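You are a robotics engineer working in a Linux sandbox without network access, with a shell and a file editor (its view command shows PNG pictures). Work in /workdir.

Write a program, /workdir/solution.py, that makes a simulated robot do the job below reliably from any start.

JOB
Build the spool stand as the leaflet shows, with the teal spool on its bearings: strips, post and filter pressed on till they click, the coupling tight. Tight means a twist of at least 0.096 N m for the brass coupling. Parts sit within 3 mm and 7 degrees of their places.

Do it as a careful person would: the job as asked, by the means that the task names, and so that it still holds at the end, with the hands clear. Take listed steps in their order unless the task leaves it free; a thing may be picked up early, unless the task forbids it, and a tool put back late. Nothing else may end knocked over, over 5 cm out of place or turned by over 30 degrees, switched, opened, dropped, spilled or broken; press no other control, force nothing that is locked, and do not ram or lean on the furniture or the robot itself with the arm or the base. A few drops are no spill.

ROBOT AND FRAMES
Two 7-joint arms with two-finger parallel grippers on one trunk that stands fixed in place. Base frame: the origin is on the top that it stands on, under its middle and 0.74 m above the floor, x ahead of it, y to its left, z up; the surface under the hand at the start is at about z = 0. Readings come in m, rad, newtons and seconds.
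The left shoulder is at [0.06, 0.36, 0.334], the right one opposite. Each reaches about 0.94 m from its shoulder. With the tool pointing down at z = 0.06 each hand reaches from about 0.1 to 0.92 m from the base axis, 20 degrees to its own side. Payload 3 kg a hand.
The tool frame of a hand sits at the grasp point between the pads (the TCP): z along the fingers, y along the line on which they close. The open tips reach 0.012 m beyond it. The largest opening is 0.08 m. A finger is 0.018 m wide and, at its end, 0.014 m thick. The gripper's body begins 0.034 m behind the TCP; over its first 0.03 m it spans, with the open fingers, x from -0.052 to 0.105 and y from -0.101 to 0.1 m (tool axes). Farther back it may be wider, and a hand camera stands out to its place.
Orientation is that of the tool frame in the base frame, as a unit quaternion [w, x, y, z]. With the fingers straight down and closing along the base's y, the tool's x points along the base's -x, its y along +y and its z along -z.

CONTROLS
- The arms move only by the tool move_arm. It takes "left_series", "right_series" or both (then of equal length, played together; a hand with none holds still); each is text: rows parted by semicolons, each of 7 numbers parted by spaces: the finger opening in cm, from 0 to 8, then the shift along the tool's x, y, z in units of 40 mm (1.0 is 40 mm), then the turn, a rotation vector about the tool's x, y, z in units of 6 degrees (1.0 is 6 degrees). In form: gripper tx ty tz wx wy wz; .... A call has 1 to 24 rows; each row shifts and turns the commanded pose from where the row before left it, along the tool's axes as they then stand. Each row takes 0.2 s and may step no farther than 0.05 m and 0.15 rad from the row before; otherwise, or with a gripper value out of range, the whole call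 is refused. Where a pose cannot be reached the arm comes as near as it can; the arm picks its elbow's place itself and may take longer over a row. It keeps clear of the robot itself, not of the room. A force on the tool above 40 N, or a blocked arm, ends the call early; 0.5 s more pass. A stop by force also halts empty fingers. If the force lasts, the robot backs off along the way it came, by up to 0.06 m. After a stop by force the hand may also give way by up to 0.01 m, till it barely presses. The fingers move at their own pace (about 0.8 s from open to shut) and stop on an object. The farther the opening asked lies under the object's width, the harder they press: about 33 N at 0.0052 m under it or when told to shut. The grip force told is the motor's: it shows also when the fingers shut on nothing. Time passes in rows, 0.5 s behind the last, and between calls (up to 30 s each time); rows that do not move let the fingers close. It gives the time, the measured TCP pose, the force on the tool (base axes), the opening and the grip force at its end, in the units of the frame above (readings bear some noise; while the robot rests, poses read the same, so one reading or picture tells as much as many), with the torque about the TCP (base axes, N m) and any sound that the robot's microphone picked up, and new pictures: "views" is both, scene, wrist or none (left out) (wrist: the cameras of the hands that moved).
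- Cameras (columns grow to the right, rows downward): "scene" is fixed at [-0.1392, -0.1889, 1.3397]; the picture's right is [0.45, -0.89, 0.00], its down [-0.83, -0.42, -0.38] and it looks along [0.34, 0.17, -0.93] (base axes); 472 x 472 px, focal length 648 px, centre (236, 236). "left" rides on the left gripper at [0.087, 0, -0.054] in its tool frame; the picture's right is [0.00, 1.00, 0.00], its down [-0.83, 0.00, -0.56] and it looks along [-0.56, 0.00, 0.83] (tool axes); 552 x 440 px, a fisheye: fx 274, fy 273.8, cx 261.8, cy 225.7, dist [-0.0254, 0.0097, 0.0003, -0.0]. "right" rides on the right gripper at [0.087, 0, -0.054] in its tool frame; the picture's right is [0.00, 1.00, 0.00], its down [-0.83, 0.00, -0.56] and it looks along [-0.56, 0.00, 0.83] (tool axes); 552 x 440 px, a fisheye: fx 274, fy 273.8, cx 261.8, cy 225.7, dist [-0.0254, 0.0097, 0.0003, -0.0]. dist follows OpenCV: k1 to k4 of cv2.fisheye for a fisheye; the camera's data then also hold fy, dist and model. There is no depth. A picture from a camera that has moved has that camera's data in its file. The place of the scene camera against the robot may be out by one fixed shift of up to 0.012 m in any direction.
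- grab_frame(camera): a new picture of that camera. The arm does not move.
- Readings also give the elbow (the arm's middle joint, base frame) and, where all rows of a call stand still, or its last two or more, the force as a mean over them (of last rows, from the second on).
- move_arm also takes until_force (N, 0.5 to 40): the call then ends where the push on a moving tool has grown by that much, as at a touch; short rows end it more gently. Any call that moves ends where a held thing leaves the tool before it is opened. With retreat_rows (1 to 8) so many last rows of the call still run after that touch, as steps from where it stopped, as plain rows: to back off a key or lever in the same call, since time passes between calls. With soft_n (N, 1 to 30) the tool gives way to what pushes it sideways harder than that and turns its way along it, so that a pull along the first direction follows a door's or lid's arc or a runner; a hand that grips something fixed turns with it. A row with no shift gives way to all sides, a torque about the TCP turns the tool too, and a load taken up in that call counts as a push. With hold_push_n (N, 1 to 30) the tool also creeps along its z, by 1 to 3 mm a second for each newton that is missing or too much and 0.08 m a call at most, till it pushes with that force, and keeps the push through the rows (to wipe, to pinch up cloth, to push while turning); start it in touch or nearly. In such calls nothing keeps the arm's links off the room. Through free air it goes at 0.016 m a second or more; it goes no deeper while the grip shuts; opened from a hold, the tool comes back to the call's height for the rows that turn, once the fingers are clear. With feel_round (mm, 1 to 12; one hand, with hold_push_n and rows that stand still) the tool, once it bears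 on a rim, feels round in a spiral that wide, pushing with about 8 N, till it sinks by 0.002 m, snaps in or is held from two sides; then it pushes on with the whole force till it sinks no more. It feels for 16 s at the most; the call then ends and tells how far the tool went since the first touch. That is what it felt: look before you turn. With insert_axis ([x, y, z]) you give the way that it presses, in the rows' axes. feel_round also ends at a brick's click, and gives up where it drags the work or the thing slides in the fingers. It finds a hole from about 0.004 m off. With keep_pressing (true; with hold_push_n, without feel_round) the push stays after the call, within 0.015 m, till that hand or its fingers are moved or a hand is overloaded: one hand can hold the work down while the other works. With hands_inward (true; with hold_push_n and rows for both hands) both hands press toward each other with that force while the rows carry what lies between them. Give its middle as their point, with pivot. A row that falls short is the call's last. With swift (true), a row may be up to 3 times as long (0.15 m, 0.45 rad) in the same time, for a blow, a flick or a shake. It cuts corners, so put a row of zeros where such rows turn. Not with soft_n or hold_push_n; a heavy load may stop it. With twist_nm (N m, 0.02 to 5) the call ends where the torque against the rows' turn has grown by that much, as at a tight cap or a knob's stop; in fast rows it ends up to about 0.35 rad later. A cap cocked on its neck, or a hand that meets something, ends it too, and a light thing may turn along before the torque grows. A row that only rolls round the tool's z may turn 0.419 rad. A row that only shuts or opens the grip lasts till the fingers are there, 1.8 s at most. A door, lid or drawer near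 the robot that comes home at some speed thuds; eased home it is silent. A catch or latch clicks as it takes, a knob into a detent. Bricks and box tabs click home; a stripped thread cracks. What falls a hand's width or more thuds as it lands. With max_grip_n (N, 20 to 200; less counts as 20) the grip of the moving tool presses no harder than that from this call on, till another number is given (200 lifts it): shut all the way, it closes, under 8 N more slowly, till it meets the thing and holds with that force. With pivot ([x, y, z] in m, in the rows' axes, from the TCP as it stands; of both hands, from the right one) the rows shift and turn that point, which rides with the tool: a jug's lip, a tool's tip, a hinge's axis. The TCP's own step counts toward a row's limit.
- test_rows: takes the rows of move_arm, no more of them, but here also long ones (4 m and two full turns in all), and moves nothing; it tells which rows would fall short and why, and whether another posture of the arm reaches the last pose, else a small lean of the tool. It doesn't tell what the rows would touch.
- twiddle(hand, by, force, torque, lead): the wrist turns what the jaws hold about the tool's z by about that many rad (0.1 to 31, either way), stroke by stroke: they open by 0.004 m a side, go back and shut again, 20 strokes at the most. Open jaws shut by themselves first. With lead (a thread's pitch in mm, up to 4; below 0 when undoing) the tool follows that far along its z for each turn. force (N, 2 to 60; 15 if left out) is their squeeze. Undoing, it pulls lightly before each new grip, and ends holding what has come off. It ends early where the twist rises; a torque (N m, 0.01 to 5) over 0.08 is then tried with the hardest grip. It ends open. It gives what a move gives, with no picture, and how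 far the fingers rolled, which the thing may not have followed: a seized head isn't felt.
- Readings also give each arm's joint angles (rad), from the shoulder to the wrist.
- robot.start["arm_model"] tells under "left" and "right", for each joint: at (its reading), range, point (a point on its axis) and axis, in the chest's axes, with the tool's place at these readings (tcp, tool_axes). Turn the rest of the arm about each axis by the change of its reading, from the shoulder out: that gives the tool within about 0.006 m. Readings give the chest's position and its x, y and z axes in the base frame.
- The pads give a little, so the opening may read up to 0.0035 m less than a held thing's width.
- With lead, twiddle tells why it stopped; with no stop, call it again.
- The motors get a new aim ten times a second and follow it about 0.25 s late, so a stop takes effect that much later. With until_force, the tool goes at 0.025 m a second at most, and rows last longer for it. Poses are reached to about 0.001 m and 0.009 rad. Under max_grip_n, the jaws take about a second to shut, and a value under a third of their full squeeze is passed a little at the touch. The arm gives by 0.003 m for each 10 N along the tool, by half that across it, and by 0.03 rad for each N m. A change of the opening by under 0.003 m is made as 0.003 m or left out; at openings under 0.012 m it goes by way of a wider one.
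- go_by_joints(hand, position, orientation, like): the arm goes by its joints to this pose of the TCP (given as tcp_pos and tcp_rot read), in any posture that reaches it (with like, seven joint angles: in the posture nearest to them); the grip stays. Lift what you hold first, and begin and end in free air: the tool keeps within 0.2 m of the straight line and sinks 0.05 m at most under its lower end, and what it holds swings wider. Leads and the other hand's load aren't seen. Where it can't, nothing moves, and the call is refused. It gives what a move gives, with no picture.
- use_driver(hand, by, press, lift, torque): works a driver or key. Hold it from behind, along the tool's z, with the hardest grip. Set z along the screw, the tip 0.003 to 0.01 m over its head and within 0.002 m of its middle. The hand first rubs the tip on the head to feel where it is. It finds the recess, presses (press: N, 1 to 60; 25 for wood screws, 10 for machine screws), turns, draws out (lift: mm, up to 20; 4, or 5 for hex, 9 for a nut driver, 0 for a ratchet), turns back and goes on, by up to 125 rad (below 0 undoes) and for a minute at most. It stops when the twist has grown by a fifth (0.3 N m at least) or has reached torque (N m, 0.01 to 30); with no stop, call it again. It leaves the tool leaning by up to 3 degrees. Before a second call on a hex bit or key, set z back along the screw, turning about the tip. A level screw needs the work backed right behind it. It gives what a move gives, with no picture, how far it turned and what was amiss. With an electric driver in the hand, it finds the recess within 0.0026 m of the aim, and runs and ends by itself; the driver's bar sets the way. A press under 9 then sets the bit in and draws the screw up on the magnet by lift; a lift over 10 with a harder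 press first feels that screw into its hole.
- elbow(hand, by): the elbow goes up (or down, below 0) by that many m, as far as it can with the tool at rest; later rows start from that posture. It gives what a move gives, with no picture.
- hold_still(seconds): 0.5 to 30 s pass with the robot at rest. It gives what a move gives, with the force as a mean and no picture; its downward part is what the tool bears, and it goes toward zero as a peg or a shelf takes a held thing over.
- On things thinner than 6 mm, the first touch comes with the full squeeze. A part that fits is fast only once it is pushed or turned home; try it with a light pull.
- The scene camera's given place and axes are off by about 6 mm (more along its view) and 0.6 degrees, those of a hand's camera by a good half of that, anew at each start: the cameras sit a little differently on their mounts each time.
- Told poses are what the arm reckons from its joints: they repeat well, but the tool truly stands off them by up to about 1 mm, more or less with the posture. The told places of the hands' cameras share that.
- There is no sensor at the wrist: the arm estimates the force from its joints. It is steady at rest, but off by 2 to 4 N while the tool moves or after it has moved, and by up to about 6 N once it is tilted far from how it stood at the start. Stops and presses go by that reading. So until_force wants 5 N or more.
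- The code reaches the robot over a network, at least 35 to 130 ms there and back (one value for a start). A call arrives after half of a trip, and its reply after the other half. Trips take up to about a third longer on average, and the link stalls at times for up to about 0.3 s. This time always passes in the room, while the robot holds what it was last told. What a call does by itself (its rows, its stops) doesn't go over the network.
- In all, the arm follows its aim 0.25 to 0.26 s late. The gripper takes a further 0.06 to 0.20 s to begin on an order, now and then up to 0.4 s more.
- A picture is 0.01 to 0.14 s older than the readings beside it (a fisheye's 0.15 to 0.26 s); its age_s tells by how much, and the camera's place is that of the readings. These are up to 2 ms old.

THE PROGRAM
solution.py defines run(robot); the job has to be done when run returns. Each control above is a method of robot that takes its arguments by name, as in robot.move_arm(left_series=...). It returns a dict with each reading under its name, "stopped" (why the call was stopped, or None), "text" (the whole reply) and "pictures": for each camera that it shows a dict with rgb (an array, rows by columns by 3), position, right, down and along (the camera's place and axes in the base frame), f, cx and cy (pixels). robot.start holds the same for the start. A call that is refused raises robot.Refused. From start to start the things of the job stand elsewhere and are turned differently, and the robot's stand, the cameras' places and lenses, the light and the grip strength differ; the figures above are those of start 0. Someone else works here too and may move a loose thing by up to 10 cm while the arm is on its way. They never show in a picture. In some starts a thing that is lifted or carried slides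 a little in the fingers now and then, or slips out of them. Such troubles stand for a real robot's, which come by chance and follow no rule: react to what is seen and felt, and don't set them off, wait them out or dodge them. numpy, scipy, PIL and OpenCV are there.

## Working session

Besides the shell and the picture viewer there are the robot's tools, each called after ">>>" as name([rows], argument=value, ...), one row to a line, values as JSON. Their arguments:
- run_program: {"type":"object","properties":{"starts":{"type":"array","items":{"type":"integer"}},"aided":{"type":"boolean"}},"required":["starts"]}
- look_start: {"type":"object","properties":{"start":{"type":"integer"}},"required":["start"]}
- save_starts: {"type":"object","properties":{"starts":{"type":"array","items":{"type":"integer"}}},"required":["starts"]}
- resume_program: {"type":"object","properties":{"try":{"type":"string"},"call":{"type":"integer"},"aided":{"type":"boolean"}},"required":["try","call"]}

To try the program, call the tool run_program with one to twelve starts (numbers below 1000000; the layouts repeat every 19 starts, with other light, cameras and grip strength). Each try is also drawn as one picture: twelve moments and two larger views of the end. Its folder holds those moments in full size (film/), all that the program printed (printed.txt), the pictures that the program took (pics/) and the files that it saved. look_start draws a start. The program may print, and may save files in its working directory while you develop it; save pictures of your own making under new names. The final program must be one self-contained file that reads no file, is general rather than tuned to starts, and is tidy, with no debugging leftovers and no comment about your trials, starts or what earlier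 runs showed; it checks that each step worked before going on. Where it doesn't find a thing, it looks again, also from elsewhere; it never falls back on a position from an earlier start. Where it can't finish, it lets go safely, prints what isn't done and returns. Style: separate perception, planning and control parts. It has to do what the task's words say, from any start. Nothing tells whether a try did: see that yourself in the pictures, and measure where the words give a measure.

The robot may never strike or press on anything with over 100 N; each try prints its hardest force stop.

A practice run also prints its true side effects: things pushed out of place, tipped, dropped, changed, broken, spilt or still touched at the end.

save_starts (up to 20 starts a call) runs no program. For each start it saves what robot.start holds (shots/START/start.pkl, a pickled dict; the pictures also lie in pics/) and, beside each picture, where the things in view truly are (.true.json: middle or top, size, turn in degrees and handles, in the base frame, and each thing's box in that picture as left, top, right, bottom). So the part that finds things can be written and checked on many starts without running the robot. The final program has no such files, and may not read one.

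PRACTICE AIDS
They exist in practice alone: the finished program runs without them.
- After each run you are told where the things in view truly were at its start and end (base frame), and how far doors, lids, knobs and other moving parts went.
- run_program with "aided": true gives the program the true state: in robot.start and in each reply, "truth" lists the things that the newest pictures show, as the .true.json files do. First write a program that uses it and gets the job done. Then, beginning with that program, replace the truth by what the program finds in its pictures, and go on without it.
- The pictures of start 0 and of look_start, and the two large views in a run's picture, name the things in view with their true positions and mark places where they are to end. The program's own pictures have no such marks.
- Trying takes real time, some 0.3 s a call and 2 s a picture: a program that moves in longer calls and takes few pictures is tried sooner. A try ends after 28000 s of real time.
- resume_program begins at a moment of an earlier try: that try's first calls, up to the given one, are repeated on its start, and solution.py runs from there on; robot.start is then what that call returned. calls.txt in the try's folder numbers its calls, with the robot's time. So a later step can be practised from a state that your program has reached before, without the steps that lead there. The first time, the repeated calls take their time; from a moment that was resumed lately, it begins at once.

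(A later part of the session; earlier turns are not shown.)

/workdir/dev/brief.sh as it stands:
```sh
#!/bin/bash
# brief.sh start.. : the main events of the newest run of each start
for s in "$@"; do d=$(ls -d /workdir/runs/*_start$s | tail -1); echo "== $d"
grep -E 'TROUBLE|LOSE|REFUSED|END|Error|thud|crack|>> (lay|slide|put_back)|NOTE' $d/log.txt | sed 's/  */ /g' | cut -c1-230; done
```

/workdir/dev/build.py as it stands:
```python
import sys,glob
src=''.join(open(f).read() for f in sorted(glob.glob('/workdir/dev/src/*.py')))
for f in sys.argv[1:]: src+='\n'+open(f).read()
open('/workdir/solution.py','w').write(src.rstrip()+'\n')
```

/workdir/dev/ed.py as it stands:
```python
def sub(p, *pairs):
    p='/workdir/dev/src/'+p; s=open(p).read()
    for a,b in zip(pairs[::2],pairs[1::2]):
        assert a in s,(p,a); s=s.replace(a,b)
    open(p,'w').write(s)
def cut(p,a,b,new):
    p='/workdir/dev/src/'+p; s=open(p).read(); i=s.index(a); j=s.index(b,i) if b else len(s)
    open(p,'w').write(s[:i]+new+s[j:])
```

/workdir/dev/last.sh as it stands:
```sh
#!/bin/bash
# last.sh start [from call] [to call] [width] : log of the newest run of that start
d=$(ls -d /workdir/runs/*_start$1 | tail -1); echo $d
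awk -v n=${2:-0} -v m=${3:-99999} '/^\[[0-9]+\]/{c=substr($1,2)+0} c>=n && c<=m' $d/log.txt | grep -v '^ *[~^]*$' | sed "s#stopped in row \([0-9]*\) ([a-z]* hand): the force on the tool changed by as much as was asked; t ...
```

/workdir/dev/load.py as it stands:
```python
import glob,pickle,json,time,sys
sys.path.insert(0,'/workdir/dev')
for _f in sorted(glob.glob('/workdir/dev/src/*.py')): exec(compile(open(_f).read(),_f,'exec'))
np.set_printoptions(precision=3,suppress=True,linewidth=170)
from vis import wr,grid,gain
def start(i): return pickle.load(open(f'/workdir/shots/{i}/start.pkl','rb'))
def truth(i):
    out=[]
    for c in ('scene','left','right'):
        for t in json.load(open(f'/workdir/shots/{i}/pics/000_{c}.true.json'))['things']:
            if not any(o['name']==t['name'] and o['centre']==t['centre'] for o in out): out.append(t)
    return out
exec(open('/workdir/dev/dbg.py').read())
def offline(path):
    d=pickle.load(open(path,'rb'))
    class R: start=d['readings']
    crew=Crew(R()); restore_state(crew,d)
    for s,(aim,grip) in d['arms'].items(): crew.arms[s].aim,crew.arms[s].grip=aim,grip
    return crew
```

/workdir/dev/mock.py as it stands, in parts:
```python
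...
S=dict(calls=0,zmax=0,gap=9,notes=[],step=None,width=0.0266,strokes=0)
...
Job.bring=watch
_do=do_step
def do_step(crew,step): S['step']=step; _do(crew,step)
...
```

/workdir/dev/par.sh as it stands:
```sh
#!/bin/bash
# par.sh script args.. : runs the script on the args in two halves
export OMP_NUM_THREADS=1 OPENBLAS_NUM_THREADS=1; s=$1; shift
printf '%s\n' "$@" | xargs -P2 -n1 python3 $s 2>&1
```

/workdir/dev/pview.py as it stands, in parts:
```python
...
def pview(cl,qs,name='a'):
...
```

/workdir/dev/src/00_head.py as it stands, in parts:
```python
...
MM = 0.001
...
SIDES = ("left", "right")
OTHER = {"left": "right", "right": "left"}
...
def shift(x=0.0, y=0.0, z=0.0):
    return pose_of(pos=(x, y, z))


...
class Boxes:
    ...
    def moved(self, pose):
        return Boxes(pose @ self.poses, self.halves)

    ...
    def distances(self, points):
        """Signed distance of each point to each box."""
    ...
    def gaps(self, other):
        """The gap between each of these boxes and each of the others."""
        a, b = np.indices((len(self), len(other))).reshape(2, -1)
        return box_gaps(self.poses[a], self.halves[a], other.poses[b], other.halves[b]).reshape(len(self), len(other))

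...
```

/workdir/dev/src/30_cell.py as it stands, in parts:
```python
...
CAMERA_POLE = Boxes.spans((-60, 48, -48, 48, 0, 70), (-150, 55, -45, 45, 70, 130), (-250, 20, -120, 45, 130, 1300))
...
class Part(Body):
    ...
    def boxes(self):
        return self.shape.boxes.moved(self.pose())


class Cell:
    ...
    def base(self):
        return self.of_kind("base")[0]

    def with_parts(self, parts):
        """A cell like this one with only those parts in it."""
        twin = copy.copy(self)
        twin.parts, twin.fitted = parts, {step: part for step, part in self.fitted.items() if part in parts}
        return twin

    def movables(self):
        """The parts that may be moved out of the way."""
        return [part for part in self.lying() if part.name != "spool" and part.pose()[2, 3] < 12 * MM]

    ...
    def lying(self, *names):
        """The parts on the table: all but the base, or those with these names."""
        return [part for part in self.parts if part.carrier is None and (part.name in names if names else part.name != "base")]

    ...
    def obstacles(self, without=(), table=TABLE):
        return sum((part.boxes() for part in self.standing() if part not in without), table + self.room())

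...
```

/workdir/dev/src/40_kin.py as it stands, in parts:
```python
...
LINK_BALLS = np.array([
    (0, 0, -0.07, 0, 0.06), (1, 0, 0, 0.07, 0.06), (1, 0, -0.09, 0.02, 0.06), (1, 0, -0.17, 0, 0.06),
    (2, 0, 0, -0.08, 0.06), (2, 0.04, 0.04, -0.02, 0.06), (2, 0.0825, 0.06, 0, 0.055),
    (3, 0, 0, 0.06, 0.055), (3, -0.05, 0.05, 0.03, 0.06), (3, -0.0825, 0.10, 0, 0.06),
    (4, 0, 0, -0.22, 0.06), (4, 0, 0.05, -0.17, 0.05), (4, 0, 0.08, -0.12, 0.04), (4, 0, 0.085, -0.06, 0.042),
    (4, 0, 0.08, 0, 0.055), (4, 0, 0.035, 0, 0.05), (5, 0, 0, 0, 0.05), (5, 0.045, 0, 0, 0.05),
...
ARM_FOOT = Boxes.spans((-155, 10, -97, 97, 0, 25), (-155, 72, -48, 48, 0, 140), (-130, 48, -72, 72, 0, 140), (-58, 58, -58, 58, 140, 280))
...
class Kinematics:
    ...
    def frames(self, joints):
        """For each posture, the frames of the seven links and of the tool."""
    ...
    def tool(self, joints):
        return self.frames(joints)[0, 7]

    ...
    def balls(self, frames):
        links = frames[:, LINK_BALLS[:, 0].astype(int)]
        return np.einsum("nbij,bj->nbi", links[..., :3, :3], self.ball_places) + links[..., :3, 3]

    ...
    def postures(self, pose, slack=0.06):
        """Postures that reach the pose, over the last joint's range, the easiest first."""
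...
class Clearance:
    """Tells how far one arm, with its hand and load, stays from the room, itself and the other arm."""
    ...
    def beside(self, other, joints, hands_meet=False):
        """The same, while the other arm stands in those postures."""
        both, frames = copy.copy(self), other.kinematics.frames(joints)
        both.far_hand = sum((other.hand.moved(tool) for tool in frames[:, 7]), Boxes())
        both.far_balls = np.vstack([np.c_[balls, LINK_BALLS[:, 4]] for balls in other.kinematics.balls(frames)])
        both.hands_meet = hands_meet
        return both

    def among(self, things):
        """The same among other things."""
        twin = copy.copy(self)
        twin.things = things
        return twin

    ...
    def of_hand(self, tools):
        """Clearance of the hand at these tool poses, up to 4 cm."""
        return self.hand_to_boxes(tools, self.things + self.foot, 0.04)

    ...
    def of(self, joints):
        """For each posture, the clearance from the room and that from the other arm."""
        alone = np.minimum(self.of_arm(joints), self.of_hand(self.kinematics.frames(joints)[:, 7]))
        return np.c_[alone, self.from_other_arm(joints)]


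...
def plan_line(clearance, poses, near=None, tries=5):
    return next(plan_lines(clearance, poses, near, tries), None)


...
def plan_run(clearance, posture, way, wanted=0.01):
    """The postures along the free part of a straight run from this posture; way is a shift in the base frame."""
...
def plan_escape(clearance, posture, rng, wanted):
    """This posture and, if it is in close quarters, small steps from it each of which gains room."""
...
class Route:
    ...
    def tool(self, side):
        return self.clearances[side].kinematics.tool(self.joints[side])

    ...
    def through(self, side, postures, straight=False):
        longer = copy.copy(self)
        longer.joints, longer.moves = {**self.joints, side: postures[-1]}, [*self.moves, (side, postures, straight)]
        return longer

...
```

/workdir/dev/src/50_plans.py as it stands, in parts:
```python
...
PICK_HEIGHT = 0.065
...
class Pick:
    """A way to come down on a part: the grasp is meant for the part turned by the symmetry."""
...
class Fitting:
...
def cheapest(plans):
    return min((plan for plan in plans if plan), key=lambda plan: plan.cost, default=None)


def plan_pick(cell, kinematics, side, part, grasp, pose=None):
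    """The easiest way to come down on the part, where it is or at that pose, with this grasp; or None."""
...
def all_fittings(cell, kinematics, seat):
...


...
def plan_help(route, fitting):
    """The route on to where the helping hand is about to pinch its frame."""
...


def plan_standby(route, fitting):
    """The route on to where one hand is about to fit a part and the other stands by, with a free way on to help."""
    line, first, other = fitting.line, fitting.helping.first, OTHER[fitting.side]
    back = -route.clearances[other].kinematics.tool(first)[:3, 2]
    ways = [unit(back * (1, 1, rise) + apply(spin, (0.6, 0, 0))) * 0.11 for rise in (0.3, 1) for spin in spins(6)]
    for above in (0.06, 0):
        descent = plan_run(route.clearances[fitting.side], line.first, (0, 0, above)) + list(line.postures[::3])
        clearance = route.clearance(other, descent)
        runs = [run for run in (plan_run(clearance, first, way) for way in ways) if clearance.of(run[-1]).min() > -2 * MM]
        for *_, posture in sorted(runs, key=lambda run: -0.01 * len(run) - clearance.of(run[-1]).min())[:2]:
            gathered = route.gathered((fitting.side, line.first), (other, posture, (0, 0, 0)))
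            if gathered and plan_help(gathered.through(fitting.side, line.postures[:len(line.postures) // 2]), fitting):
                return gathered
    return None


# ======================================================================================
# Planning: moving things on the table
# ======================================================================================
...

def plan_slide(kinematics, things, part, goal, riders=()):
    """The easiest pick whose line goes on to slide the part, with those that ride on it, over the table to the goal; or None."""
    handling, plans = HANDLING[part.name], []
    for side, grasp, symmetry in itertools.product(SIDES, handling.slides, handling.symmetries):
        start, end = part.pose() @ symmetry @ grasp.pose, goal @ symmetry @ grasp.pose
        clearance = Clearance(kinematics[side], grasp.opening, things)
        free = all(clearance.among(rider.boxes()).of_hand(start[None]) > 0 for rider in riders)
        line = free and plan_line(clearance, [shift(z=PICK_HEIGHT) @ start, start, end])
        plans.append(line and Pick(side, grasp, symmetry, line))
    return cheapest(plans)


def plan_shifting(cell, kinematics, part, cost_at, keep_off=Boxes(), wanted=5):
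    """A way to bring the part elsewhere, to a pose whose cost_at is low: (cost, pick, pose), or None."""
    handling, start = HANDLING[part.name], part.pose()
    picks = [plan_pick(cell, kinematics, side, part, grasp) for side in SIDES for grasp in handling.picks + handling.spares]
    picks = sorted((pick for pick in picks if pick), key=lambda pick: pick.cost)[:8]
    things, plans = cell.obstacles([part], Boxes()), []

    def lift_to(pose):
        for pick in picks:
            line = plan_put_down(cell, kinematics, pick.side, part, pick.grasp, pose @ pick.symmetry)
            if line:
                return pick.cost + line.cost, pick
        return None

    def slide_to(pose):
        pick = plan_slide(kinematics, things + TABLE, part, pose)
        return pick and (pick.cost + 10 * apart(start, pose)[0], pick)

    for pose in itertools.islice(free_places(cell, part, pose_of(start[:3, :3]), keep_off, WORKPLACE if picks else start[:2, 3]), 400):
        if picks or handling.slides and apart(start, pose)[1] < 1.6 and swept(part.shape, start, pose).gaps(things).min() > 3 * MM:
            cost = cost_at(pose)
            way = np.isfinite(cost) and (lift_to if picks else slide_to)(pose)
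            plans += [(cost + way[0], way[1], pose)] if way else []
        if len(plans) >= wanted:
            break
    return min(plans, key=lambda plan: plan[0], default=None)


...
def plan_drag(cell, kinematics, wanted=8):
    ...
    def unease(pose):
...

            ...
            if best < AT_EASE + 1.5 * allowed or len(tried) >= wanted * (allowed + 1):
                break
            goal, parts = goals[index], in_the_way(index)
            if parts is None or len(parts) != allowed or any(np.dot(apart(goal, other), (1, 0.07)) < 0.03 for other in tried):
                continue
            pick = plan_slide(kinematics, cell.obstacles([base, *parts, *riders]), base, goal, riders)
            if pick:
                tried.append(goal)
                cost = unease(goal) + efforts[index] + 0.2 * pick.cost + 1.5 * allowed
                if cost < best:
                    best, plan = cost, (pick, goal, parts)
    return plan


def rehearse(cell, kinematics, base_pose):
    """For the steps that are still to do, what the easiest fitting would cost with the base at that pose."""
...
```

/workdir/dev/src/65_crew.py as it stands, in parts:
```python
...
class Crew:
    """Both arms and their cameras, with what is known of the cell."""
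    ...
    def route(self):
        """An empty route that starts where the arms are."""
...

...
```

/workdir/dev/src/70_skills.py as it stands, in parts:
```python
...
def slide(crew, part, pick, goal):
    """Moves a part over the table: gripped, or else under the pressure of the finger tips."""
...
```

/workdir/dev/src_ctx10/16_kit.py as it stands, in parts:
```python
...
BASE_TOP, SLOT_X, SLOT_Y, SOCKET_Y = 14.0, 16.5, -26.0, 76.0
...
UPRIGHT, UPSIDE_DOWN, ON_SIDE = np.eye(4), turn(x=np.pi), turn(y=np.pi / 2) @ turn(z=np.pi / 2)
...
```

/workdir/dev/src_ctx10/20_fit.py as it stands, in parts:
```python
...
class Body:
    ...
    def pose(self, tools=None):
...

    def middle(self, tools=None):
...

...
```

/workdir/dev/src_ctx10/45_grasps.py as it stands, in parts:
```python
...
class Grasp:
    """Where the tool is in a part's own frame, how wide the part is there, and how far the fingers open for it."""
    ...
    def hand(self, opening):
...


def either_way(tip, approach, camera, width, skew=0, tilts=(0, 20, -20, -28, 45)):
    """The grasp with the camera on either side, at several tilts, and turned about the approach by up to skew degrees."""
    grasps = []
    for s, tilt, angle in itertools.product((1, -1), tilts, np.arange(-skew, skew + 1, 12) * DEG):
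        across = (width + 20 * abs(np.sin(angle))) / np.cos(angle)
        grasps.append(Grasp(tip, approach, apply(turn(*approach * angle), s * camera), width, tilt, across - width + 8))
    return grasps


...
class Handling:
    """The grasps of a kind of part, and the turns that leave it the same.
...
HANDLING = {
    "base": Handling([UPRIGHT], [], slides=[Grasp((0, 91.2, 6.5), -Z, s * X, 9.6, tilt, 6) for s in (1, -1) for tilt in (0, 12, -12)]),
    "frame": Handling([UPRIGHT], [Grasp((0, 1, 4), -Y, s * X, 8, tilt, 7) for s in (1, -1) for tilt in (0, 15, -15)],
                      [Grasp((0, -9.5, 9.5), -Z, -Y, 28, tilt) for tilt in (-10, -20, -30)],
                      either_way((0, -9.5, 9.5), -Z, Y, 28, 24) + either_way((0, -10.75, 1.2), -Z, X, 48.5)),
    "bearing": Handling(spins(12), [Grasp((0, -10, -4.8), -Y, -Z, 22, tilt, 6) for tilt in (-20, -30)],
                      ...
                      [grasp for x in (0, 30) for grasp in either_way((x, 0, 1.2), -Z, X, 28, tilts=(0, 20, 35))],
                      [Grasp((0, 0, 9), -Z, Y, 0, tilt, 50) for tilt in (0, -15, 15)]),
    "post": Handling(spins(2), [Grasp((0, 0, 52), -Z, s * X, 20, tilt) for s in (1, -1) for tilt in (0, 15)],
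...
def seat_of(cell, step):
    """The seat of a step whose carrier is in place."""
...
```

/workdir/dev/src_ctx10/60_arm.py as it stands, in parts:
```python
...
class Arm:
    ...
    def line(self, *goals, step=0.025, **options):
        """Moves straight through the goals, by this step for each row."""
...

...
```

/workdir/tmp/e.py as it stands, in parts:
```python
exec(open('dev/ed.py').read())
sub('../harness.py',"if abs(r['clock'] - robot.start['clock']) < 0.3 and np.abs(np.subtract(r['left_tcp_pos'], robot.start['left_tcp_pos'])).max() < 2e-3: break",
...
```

View /workdir/tmp/a.png

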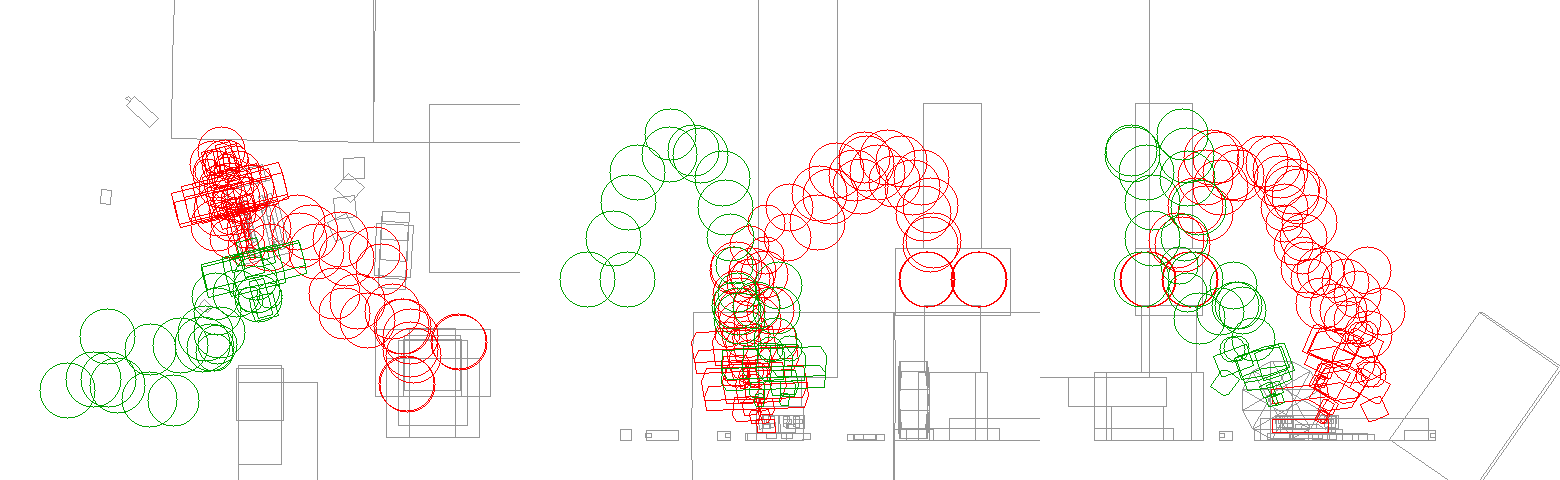

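```bash
cd /workdir; export OMP_NUM_THREADS=1 OPENBLAS_NUM_THREADS=1; python3 - <<'E'
exec(open('dev/ed.py').read())
cut('50_plans.py','''    line, first, other = fitting.line, fitting.helping.first''','''    return None


# ======================================================================================
# Planning: moving things''','''    line, other = fitting.line, OTHER[fitting.side]
    for above in (0.06, 0.06, 0.02, 0, 0):
        clearance = route.clearance(other, plan_run(route.clearances[fitting.side], line.first, (0, 0, above)) + list(line.postures[::3]))
        posture = plan_escape(clearance, fitting.helping.first, route.rng, 0.035)[-1]
        gathered = clearance.of(posture).min() > 0 and route.gathered((fitting.side, line.first), (other, posture, (0, 0, 0)))
        if gathered and plan_help(gathered.through(fitting.side, line.postures[:len(line.postures) // 2]), fitting):
            return gathered
''')
E
timeout 570 dev/par.sh dev/mock.py 0 1 2 3 14 15 16 17 18 12 13 | sed 's/ nowatch ..//g' | cut -c1-500
```

```text
1 done 12 calls 983 z 0.57/0.29 carry 10.0 stray 0.01 gap 38@('bearing', 1, -1) 63s
0 done 12 calls 955 z 0.57/0.29 carry 8.9 stray 0.03 gap 40@('strip', 1) 74s
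2 done 12 calls 894 z 0.57/0.28 carry 9.2 stray 0.09 gap 25@('filter',) 56s
3 done 12 calls 962 z 0.57/0.27 carry 10.7 stray 0.00 gap 40@('coupling',) 79s
14 done 12 calls 928 z 0.58/0.29 carry 9.8 stray 0.00 gap 38@('strip', 1) 52s
15 done 12 calls 973 z 0.55/0.28 carry 10.3 stray 0.00 gap 51@('post',) 63s
16 done 12 calls 892 z 0.55/0.30 carry 9.0 stray 0.00 gap 39@('strip', -1) 51s
18 done 12 calls 962 z 0.57/0.30 carry 10.9 stray 0.00 gap 41@('filter',) 68s
12 done 12 calls 904 z 0.57/0.29 carry 9.5 stray 0.08 gap 39@('filter',) 54s
17 done 12 calls 1331 z 0.60/0.42 carry 21.7 stray 0.12 gap 28@('coupling',) 145s ('frame', -1) Trouble: the arms find no free way.@travel<lay ('coupling',) Trouble: the arms find no free way.@travel<come_down
13 done 12 calls 1046 z 0.57/0.28 carry 11.7 stray 0.10 gap 41@('bearing', -1, 1) 67s
```

```bash
cd /workdir; export OMP_NUM_THREADS=1 OPENBLAS_NUM_THREADS=1; cat > tmp/t.py <<'E'
exec(open('/workdir/dev/pview.py').read().split("if __name__")[0])
import types
cell,arms,step=pickle.load(open('tmp/gu_7.pkl','rb'))
crew=Crew(types.SimpleNamespace(start=start(7))); K=crew.kinematics
seat=seat_of(cell,step); print(step,pp(cell.base.pose()),[(p.name,p.middle().round(3)) for p in cell.lying()])
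print([round(c,1) for c in rehearse(cell,K,cell.base.pose())])
loose=cell.movables()
print(len(all_fittings(cell,K,seat)))
for p in loose: print(p.name,len(all_fittings(cell.with_parts([q for q in cell.parts if q is not p]),K,seat)))
F=all_fittings(cell.with_parts([part for part in cell.parts if part not in loose]), K, seat); print([(f.side,round(f.cost,1)) for f in F])
for p in loose:
    h=HANDLING[p.name]; print(p.name,sum(bool(plan_pick(cell,K,s,p,g)) for s in SIDES for g in h.picks+h.spares))
f=cheapest(F); cl=f.line.clearance.among(cell.obstacles()); pview(cl.beside(f.helping.clearance,f.helping.last),[f.line.postures[4]])
E
python3 tmp/t.py
```

```text
('strip', -1) [ 208.57  -40.94   -0.07] r[-0.02 -0.01 66.16] [('spool', array([ 0.368, -0.247,  0.084])), ('strip', array([0.488, 0.15 , 0.004])), ('post', array([0.257, 0.337, 0.01 ])), ('filter', array([0.378, 0.035, 0.011])), ('coupling', array([0.444, 0.292, 0.009]))]
[50, 50, 50, np.float64(2.0), np.float64(0.2)]
0
strip 0
post 0
filter 0
coupling 0
[]
strip 0
post 86
filter 104
coupling 120Traceback (most recent call last):
  File "/workdir/tmp/t.py", line 13, in <module>
    f=cheapest(F); cl=f.line.clearance.among(cell.obstacles()); pview(cl.beside(f.helping.clearance,f.helping.last),[f.line.postures[4]])
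                      ^^^^^^
AttributeError: 'NoneType' object has no attribute 'line'
```

View /workdir/tmp/a.png

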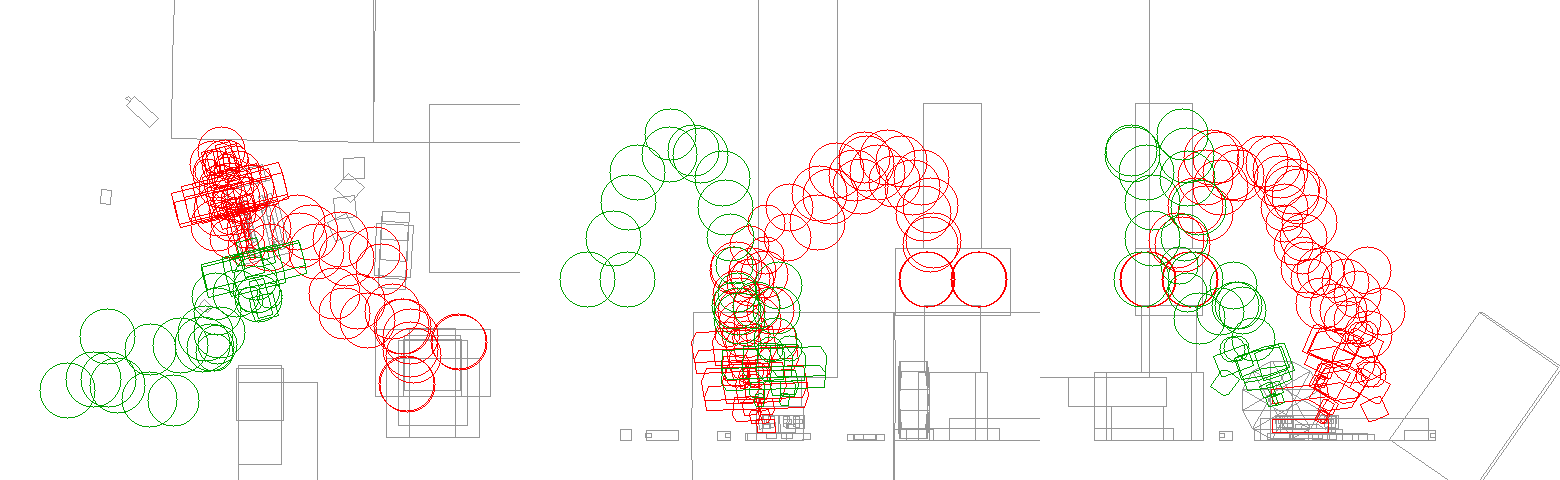

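```bash
cd /workdir; export OMP_NUM_THREADS=1 OPENBLAS_NUM_THREADS=1; python3 - <<'E'
exec(open('dev/ed.py').read())
sub('45_grasps.py','''    "base": Handling([UPRIGHT], [], slides=[Grasp((0, 91.2, 6.5), -Z, s * X, 9.6, tilt, 6) for s in (1, -1) for tilt in (0, 12, -12)]),
''','''    "base": Handling([UPRIGHT], [], slides=either_way((0, 91.2, 6.5), -Z, X, 9.6, tilts=(0, 12, -12), spare=6)
                     + [grasp for y in (15, 48, -75) for grasp in either_way((0, y, BASE_TOP), -Z, Y, 0, tilts=(0, -20), spare=56)]),
''','''def either_way(tip, approach, camera, width, skew=0, tilts=(0, 20, -20, -28, 45)):''','''def either_way(tip, approach, camera, width, skew=0, tilts=(0, 20, -20, -28, 45), spare=8):''','across - width + 8','across - width + spare',
'''[Grasp((0, 0, 9), -Z, Y, 0, tilt, 50) for tilt in (0, -15, 15)]''','''[Grasp((0, 0, 9), -Z, Y, 0, tilt, 50) for tilt in (0, -15, 15)]''')
cut('50_plans.py','def plan_slide(','def plan_shifting(','''def plan_slide(kinematics, things, part, goal, riders=()):
    """The easiest pick whose line goes on to slide the part, with those that ride on it, over the table to the goal; or None.

    A grasp that grips the part is preferred to one that only presses on it.
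    """
    handling, plans = HANDLING[part.name], []
    for grasp, side, symmetry in itertools.product(handling.slides, SIDES, handling.symmetries):
        start, end = part.pose() @ symmetry @ grasp.pose, goal @ symmetry @ grasp.pose
        clearance = Clearance(kinematics[side], grasp.opening, things)
        wanted = grasp.width or not any(plan.grasp.width for plan in plans)
        free = wanted and all(clearance.among(rider.boxes()).of_hand(start[None]) > 0 for rider in riders)
        line = free and plan_line(clearance, [shift(z=PICK_HEIGHT) @ start, start, end])
        plans += [Pick(side, grasp, symmetry, line)] if line else []
    return cheapest(plans)


''')
sub('50_plans.py','cost = unease(goal) + efforts[index] + 0.2 * pick.cost + 1.5 * allowed','cost = unease(goal) + efforts[index] + 0.2 * pick.cost + 1.5 * allowed + (not pick.grasp.width)')
s=open('/workdir/dev/mock.py').read()
if '_slide' not in s:
    s=s.replace("_do=do_step","_slide=slide\ndef slide(crew,part,pick,goal): S['notes'].append(f\"slide-{part.name}{'' if pick.grasp.width else '-press%.0f'%(pick.grasp.pose[1,3]/MM)}\"); _slide(crew,part,pick,goal)\n_do=do_step")
    open('/workdir/dev/mock.py','w').write(s)
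E
timeout 570 dev/par.sh dev/mock.py 7 5 6 8 9 4 7.1 3.1 2.1 0.1 | sed 's/ nowatch ..//g' | cut -c1-500
```

```text
5 done 12 calls 971 z 0.57/0.29 carry 11.0 stray 0.07 gap 41@('coupling',) 68s slide-base slide-strip-press-3
7 done 12 calls 926 z 0.57/0.29 carry 9.3 stray 0.02 gap 48@('coupling',) 74s slide-base-press-79 slide-strip-press0
6 done 12 calls 899 z 0.57/0.27 carry 8.0 stray 0.00 gap 29@('strip', -1) 50s slide-strip-press0
8 done 12 calls 993 z 0.58/0.29 carry 11.2 stray 0.05 gap 34@('bearing', 1, -1) 87s slide-strip-press0 ('post',) Trouble: the arms find no free way.@travel<come_down
9 done 12 calls 1012 z 0.57/0.26 carry 11.6 stray 0.02 gap 26@('filter',) 91s slide-base slide-strip-press0
4 done 12 calls 953 z 0.57/0.32 carry 10.1 stray 0.02 gap 33@('coupling',) 77s slide-base
7.1 done 12 calls 938 z 0.57/0.29 carry 9.3 stray 0.02 gap 47@('bearing', -1, 1) 77s slide-base-press-75 slide-strip-press0
3.1 done 12 calls 1023 z 0.51/0.30 carry 11.2 stray 0.00 gap 36@('coupling',) 67s slide-base slide-strip-press0
2.1 done 12 calls 951 z 0.57/0.25 carry 9.3 stray 0.09 gap 33@('filter',) 47s slide-base
0.1 done 12 calls 952 z 0.57/0.29 carry 9.2 stray 0.04 gap 40@('bearing', 1, 1) 88s slide-base slide-strip-press0
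```

```bash
cd /workdir; python3 dev/build.py dev/harness.py; wc -l solution.py
```

```text
2881 solution.py
```

>>> run_program(starts=[7,2,6,8], aided=true)

```text
start 7: the program ran to its end; ended at 286 s after 198 calls; force stops 0; side effects: none; picture: runs/067_start7/film.png
truly, at the start (base frame, m): white stand base middle [0.204, -0.043, 0.007], turned 63.0 degrees; blue side frame middle [0.146, 0.184, 0.012], turned -57.0 degrees; blue side frame middle [0.346, 0.137, 0.012], turned 99.0 degrees; ball bearing middle [0.357, -0.142, 0.015], turned -73.0 degrees; ball bearing middle [0.397, -0.13, 0.015], turned -73.0 degrees; ball bearing middle [0.437, -0.118, 0.015], turned -73.0 degrees; ball bearing middle [0.477, -0.106, 0.015], turned -73.0 degrees; teal filament spool middle [0.365, -0.248, 0.084], turned 11.0 degrees; yellow cover strip middle [0.422, 0.133, 0.005], turned -101.0 degrees; yellow cover strip middle [0.483, 0.15, 0.005], turned -90.0 degrees; blue guide post middle [0.253, 0.336, 0.01], turned -111.0 degrees; brass coupling middle [0.44, 0.291, 0.009], turned -144.0 degrees; pink dust filter middle [0.376, 0.037, 0.011], turned 122.0 degrees; leaflet middle [0.619, -0.019, 0.133], turned -89.0 degrees; grey spool chock middle [0.365, -0.248, 0.011], turned -79.0 degrees; blue radio module middle [0.425, -0.395, 0.007], turned -90.0 degrees
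truly, at the end (base frame, m): white stand base middle [0.28, -0.001, 0.007], turned 63.0 degrees; blue side frame middle [0.146, 0.184, 0.012], turned -57.0 degrees; blue side frame middle [0.314, 0.009, 0.027], turned 153.0 degrees; ball bearing middle [0.397, -0.13, 0.015], turned -73.0 degrees; ball bearing middle [0.437, -0.118, 0.015], turned -73.0 degrees; ball bearing middle [0.477, -0.106, 0.015], turned -73.0 degrees; yellow cover strip middle [0.422, 0.133, 0.005], turned -101.0 degrees; yellow cover strip middle [0.483, 0.15, 0.005], turned -90.0 degrees; blue guide post middle [0.253, 0.336, 0.01], turned -111.0 degrees; brass coupling middle [0.44, 0.291, 0.009], turned -144.0 degrees; pink dust filter middle [0.376, 0.037, 0.011], turned 122.0 degrees; grey bearing holder middle [0.417, -0.124, 0.008], turned -73.0 degrees
Trouble: the right arm ended 10 mm short: None.
Trouble: the right arm ended 11 mm short: None.
Trouble: the right arm ended 12 mm short: None.
crashed: SystemError('early stop')
done 1 calls 195

start 2: the program ran to its end; ended at 1060 s after 874 calls; force stops 0; side effects: rs post is still touched; picture: runs/067_start2/film.png
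truly, at the start (base frame, m): white stand base middle [0.37, 0.009, 0.007], turned -80.0 degrees; blue side frame middle [0.125, -0.066, 0.012], turned 127.0 degrees; blue side frame middle [0.276, 0.196, 0.012], turned -114.0 degrees; ball bearing middle [0.343, -0.169, 0.015], turned -102.0 degrees; ball bearing middle [0.384, -0.178, 0.015], turned -102.0 degrees; ball bearing middle [0.425, -0.186, 0.015], turned -102.0 degrees; ball bearing middle [0.466, -0.195, 0.015], turned -102.0 degrees; teal filament spool middle [0.296, -0.273, 0.084], turned -3.0 degrees; yellow cover strip middle [0.371, 0.167, 0.005], turned -90.0 degrees; yellow cover strip middle [0.448, 0.175, 0.005], turned -85.0 degrees; blue guide post middle [0.586, 0.248, 0.01], turned 137.0 degrees; pink dust filter middle [0.407, 0.319, 0.011], turned -2.0 degrees; leaflet middle [0.623, -0.024, 0.133], turned -91.0 degrees; grey bearing holder middle [0.404, -0.182, 0.008], turned -102.0 degrees; blue radio module middle [0.425, -0.395, 0.007], turned -90.0 degrees; green motor driver middle [0.365, -0.395, 0.011], turned -90.0 degrees
truly, at the end (base frame, m): white stand base middle [0.368, 0.013, 0.007], turned -77.0 degrees; blue side frame middle [0.349, -0.017, 0.027], turned 13.0 degrees; blue side frame middle [0.338, 0.032, 0.027], turned -167.0 degrees; ball bearing middle [0.381, 0.045, 0.037], turned -164.0 degrees; ball bearing middle [0.293, 0.025, 0.037], turned -169.0 degrees; ball bearing middle [0.305, -0.03, 0.037], turned 17.0 degrees; ball bearing middle [0.393, -0.011, 0.037], turned 8.0 degrees; teal filament spool middle [0.296, -0.273, 0.084], turned -3.0 degrees; yellow cover strip middle [0.335, 0.043, 0.037], turned 13.0 degrees; yellow cover strip middle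 [0.351, -0.028, 0.037], turned 13.0 degrees; blue guide post middle [0.442, 0.03, 0.042], turned 102.0 degrees; brass coupling middle [0.178, 0.113, 0.009], turned -134.0 degrees; leaflet middle [0.623, -0.024, 0.133], turned -91.0 degrees; grey bearing holder middle [0.404, -0.182, 0.008], turned -102.0 degrees; blue radio module middle [0.425, -0.395, 0.007], turned -90.0 degrees; green motor driver middle [0.415, -0.45, 0.011], turned -90.0 degrees
Trouble: the post lies the other way round.
Trouble: the post does not go into its place.
Trouble: the post does not go into its place.
crashed: SystemError('early stop')
done 8 calls 874

start 6: the program ran to its end; ended at 1382 s after 1036 calls; force stops 0; side effects: rs reel is still touched; picture: runs/067_start6/film.png
truly, at the start (base frame, m): white stand base middle [0.356, -0.013, 0.007], turned -99.0 degrees; blue side frame middle [0.194, 0.147, 0.012], turned -14.0 degrees; blue side frame middle [0.203, 0.346, 0.012], turned 62.0 degrees; ball bearing middle [0.371, -0.137, 0.015], turned -121.0 degrees; ball bearing middle [0.408, -0.158, 0.015], turned -121.0 degrees; ball bearing middle [0.444, -0.179, 0.015], turned -121.0 degrees; ball bearing middle [0.48, -0.201, 0.015], turned -121.0 degrees; teal filament spool middle [0.393, -0.302, 0.084], turned -27.0 degrees; yellow cover strip middle [0.42, 0.136, 0.005], turned -83.0 degrees; yellow cover strip middle [0.499, 0.065, 0.005], turned -99.0 degrees; blue guide post middle [0.339, 0.219, 0.01], turned -45.0 degrees; brass coupling middle [0.474, 0.244, 0.009], turned 49.0 degrees; pink dust filter middle [0.41, 0.248, 0.011], turned -70.0 degrees; leaflet middle [0.634, -0.02, 0.133], turned -90.0 degrees; blue radio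 module middle [0.425, -0.395, 0.007], turned -90.0 degrees; grey spool chock middle [0.393, -0.302, 0.011], turned -117.0 degrees
truly, at the end (base frame, m): white stand base middle [0.353, -0.016, 0.007], turned -104.0 degrees; blue side frame middle [0.322, -0.034, 0.027], turned -14.0 degrees; blue side frame middle [0.334, 0.015, 0.027], turned 166.0 degrees; ball bearing middle [0.291, 0.028, 0.037], turned -78.0 degrees; ball bearing middle [0.278, -0.027, 0.037], turned -12.0 degrees; ball bearing middle [0.365, -0.048, 0.037], turned -15.0 degrees; ball bearing middle [0.379, 0.007, 0.037], turned 170.0 degrees; teal filament spool middle [0.326, -0.014, 0.173], turned -8.0 degrees; yellow cover strip middle [0.32, -0.045, 0.037], turned -14.0 degrees; yellow cover strip middle [0.337, 0.026, 0.037], turned -14.0 degrees; blue guide post middle [0.427, -0.034, 0.042], turned 76.0 degrees; brass coupling middle [0.427, -0.034, 0.083], turned 112.0 degrees; pink dust filter middle [0.427, -0.034, 0.101], turned -135.0 degrees; grey bearing holder middle [0.426, -0.169, 0.008], turned -121.0 degrees; leaflet middle [0.634, -0.02, 0.133], turned -90.0 degrees; grey spool chock middle [0.393, -0.302, 0.011], turned -117.0 degrees
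Trouble: the frame is not where it should be.
Trouble: the base is not where it should be.
Trouble: the base is not where it should be.
crashed: SystemError('early stop')
done 11 calls 1036

start 8: the program ran to its end; ended at 1547 s after 1178 calls; force stops 1, the hardest at 40 N; side effects: rs reel is still touched; picture: runs/067_start8/film.png
truly, at the start (base frame, m): white stand base middle [0.398, 0.093, 0.007], turned -101.0 degrees; blue side frame middle [0.201, 0.249, 0.012], turned -102.0 degrees; blue side frame middle [0.157, 0.055, 0.012], turned -115.0 degrees; ball bearing middle [0.221, -0.072, 0.015], turned -82.0 degrees; ball bearing middle [0.263, -0.066, 0.015], turned -82.0 degrees; ball bearing middle [0.304, -0.061, 0.015], turned -82.0 degrees; ball bearing middle [0.346, -0.055, 0.015], turned -82.0 degrees; teal filament spool middle [0.243, -0.18, 0.084], turned 6.0 degrees; yellow cover strip middle [0.369, 0.287, 0.005], turned -60.0 degrees; yellow cover strip middle [0.443, 0.243, 0.005], turned -91.0 degrees; blue guide post middle [0.357, 0.417, 0.01], turned 149.0 degrees; brass coupling middle [0.524, 0.313, 0.009], turned 178.0 degrees; pink dust filter middle [0.541, 0.444, 0.011], turned 151.0 degrees; leaflet middle [0.62, 0.073, 0.133], turned -88.0 degrees; blue radio module middle [0.425, -0.295, 0.007], turned -90.0 degrees; grey bearing holder middle [0.284, -0.063, 0.008], turned -82.0 degrees
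truly, at the end (base frame, m): white stand base middle [0.322, 0.089, 0.007], turned -108.0 degrees; teal filament spool middle [0.297, 0.097, 0.173], turned -19.0 degrees; blue guide post middle [0.395, 0.065, 0.042], turned 71.0 degrees; leaflet middle [0.634, -0.52, 0.133], turned -90.0 degrees; green motor driver middle [0.415, -0.35, 0.011], turned -90.0 degrees; grey bearing holder middle [0.284, -0.063, 0.008], turned -82.0 degrees; blue radio module middle [0.425, -0.295, 0.007], turned -90.0 degrees; purple motor driver middle [0.365, -0.35, 0.011], turned -90.0 degrees; orange fan bridge middle [0.475, -0.52, 0.008], turned -90.0 degrees; green motor driver middle [0.365, -0.295, 0.011], turned -90.0 degrees; green motor driver middle [0.315, -0.35, 0.011], turned -90.0 degrees; purple motor driver middle [0.315, -0.295, 0.011], turned -90.0 degrees; leaflet middle [0.62, 0.073, 0.133], turned -88.0 degrees; grey spool chock middle [0.243, -0.18, 0.011], turned -84.0 degrees
Trouble: the left hand is shut and empty.
Trouble: the arms find no free way.
Trouble: the base is not where it should be.
crashed: SystemError('early stop')
done 11 calls 1178
```

```bash
cd /workdir; dev/brief.sh 7 2 6 8; dev/last.sh 7 158 176 170
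```

```text
== /workdir/runs/067_start7
[43] >> slide base left tilt-20 c0.1 
[142] REFUSED go_by_joints go_by_joints was refused: it found no way there; nothing moved {'hand': 'right', 'position': array([0.145, 0.183, 0.088]), 'orientation': array([ 0.084, -0.28 , 0.956, 0.024]), 'like': array([ 0.742, 0.5
[143] TROUBLE the right arm ended 10 mm short: None @ reach:1947<swing:1987<go:2061<travel:2065<come_down:2190<pick_up:2205
[166] REFUSED go_by_joints go_by_joints was refused: it found no way there; nothing moved {'hand': 'right', 'position': array([0.145, 0.184, 0.088]), 'orientation': array([ 0.084, -0.276, 0.957, 0.024]), 'like': array([ 0.662, 0.5
[167] TROUBLE the right arm ended 11 mm short: None @ reach:1947<swing:1987<go:2061<travel:2065<come_down:2190<pick_up:2205
[194] REFUSED go_by_joints go_by_joints was refused: it found no way there; nothing moved {'hand': 'right', 'position': array([0.144, 0.184, 0.088]), 'orientation': array([ 0.084, -0.281, 0.956, 0.024]), 'like': array([ 0.641, 0.5
[195] TROUBLE the right arm ended 12 mm short: None @ reach:1947<swing:1987<go:2061<travel:2065<come_down:2190<pick_up:2205
 if name == 'back_off' and TROUBLES[0] >= MAX_TROUBLES and len(CREW[0].cell.done) < 12: raise SystemError('early stop')
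SystemError: early stop
[195] END 1 175s
== /workdir/runs/067_start2
[676] TROUBLE the post lies the other way round @ come_down:2196<pick_up:2205
[712] >> lay post 
[810] TROUBLE the post does not go into its place @ set_on:2442<fit_by_pressing:2616<do_step:2673
[874] TROUBLE the post does not go into its place @ set_on:2442<fit_by_pressing:2616<do_step:2673
 if name == 'back_off' and TROUBLES[0] >= MAX_TROUBLES and len(CREW[0].cell.done) < 12: raise SystemError('early stop')
SystemError: early stop
[874] END 8 690s
== /workdir/runs/067_start6
[58] TROUBLE the frame is not where it should be @ sight:2083<come_down:2194<pick_up:2205
[67] LOSE frame [0.208 0.179 0.011]
[623] >> slide strip left tilt0 c0.0 
[1013] TROUBLE the base is not where it should be @ sight:2083<sight:2418<bring:2410<_brought:2855<do_step:2672
[1036] TROUBLE the base is not where it should be @ sight:2083<sight:2418<bring:2410<_brought:2855<do_step:2672
 if name == 'back_off' and TROUBLES[0] >= MAX_TROUBLES and len(CREW[0].cell.done) < 12: raise SystemError('early stop')
SystemError: early stop
[1036] END 11 1002s
== /workdir/runs/067_start8
[45] >> slide base left tilt0 c0.0 
[76] TROUBLE the left hand is shut and empty @ check_grip:1917<play:1934<set_grip:1960<grip:2179<pick_up:2206
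[87] LOSE frame [0.202 0.252 0.012]
[112] >> lay frame 
[206] >> lay frame 
[720] >> lay strip 
[909] >> lay coupling 
[936] >> lay coupling 
[1059] TROUBLE the arms find no free way @ go:2056<travel:2065<come_down:2190<pick_up:2205
[1178] TROUBLE the base is not where it should be @ sight:2083<sight:2418<bring:2410<_brought:2855<do_step:2672
 if name == 'back_off' and TROUBLES[0] >= MAX_TROUBLES and len(CREW[0].cell.done) < 12: raise SystemError('early stop')
SystemError: early stop
[1178] END 11 1060s
/workdir/runs/067_start7
[158] t=234.7 move r [287. -13.4 132.8] F [0.4 0.2 2.6] w36.3 g0 
[160] revise base [-0.72 -0.19 0.04] r[-0. 0. 0.12]
[160] >> do_step ('frame', -1)
[160] CHECKPOINT 0160
[160] >> pick_up frame right tilt-10 c2.7
[161] t=237.5 move r [286.9 -13.8 132.6] F [0.6 0.4 3.] w36.3 g0 {'max_grip_n': 200} 
[162] t=239.5 move r [288.2 -12.8 190.2] F [0.4 0.3 0.8] w36.3 g0 
[163] t=241.3 go_b l [529.7 238.2 325.] F [-0.7 -0.6 -0.8] w39.8 g0 
[164] t=242.9 go_b l [549.9 183.6 346.8] F [0. -0.9 -1.2] w39.8 g0 
[165] t=244.4 go_b l [561.6 124.2 382.9] F [-0.6 0.4 -1.] w39.8 g0 miss0.55 
[166] t=246.3 go_b r [235.5 77.7 127.] F [1.8 -1.1 1.7] w36.3 g0 
[166] REFUSED go_by_joints go_by_joints was refused: it found no way there; nothing moved {'hand': 'right', 'position': array([0.145, 0.184, 0.088]), 'orientation': array
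[167] t=249.4 move r [152.2 175.7 89.2] F [1.5 0. 2.2] w36.3 g0 right hand out of reach, approached as far as the arm can: row 12 (row 12: the arm would meet the robot's 
[167] TROUBLE the right arm ended 11 mm short: None @ reach:1947<swing:1987<go:2061<travel:2065<come_down:2190<pick_up:2205
[167] >> back_off
[167] CHECKPOINT 0167
[167] >> review
[167] >> look_at 
[168] t=251.3 go_b r [386.4 8.1 188.5] F [-0.4 0.8 0.1] w36.3 g0 
[169] t=252.8 go_b r [446.4 -198.5 275.2] F [1.7 1.8 0.1] w36.3 g0 
[170] t=254.5 go_b l [334.1 87.8 335.8] F [0.9 -1.9 0.4] w39.8 g0 
[171] t=256.1 go_b l [163.8 173. 247.] F [1.3 -2.5 -1.] w39.8 g0 
[172] t=256.9 go_b l [160. 172.3 251.2] F [1.3 -1.8 -2.] w39.8 g0 
[173] t=257.8 move l [159.9 172.3 251.1] F [1.4 -1.8 -2.1] w39.8 g0 
[176] t=260.3 move l [230.6 173.1 270.8] F [0.4 -2.1 -0.7] w39.8 g0 
```

```bash
cd /workdir; export OMP_NUM_THREADS=1 OPENBLAS_NUM_THREADS=1; dev/last.sh 7 166 167 420 | sed -n '3,4p'; grep -c miss runs/067_start*/log.txt; grep -h REFUSED runs/06*/log.txt | wc -l; cat > tmp/t.py <<'E'
exec(open('/workdir/dev/pview.py').read().split("if __name__")[0])
crew=offline('runs/067_start7/ck_0167.pkl')
q=crew.arms['right'].joints; cl=crew.route().clearance('right'); print(q,(cl.of(q)/MM).round())
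K=cl.kinematics; B=K.balls(K.frames(q))[0]
for nm,T in (('pole',CAMERA_POLE),('leftfoot',(ARM_FOOT).moved(shift(.06,.36))),('ownfoot',cl.foot)):
    print(nm,((T.distances(B).min(1)-LINK_BALLS[:,4])/MM).round().astype(int), (cl.hand.moved(K.tool(q)).gaps(T).min(1)/MM).round())
pview(cl,[q])
E
python3 tmp/t.py
```

```text
[166] REFUSED go_by_joints go_by_joints was refused: it found no way there; nothing moved {'hand': 'right', 'position': array([0.145, 0.184, 0.088]), 'orientation': array([0.084, -0.276, 0.957, 0.024]), 'like': array([0.662, 0.549, 0.731, 2.216, -0.973, 0.583, 1.582])} [array([0.83, 0.02, -0.41, 1.91, 0.04, 1.26, 0.61]), array([0.72, 0.19, 0.46, 2.46, -0.23, 0.57, 1.58])]
[167] t=249.4 move r [152.2 175.7 89.2] F [1.5 0. 2.2] w36.3 g0 right hand out of reach, approached as far as the arm can: row 12 (row 12: the arm would meet the robot's body; short by 0.011 m and 0.052 rad)
runs/067_start2/log.txt:16
runs/067_start6/log.txt:21
runs/067_start7/log.txt:11
runs/067_start8/log.txt:27
5
[ 0.942  0.435  0.436  2.258 -0.691  0.487  1.44 ] [[-8. 51.]]
pole [237 139 143 140 127  64  30 145 110  89  85  47  27  18   7  55  90  91  98 107 119 107  91] [117. 114. 106.  49.  71. 137. 141. 139. 138. 132.]
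leftfoot [645 563 574 579 580 544 510 528 451 387 330 307 286 244 195 184 175 131 101  89  89 111 145] [ 14.  14.  61. 125. 115.  98.  85.  76. 136. 136.]
ownfoot [ -6  -6  76 148 209 266 293 276 286 300 286 270 273 284 298 320 335 375 413 415 415 428 394] [339. 337. 374. 373. 385. 422. 453. 452. 409. 398.]
```

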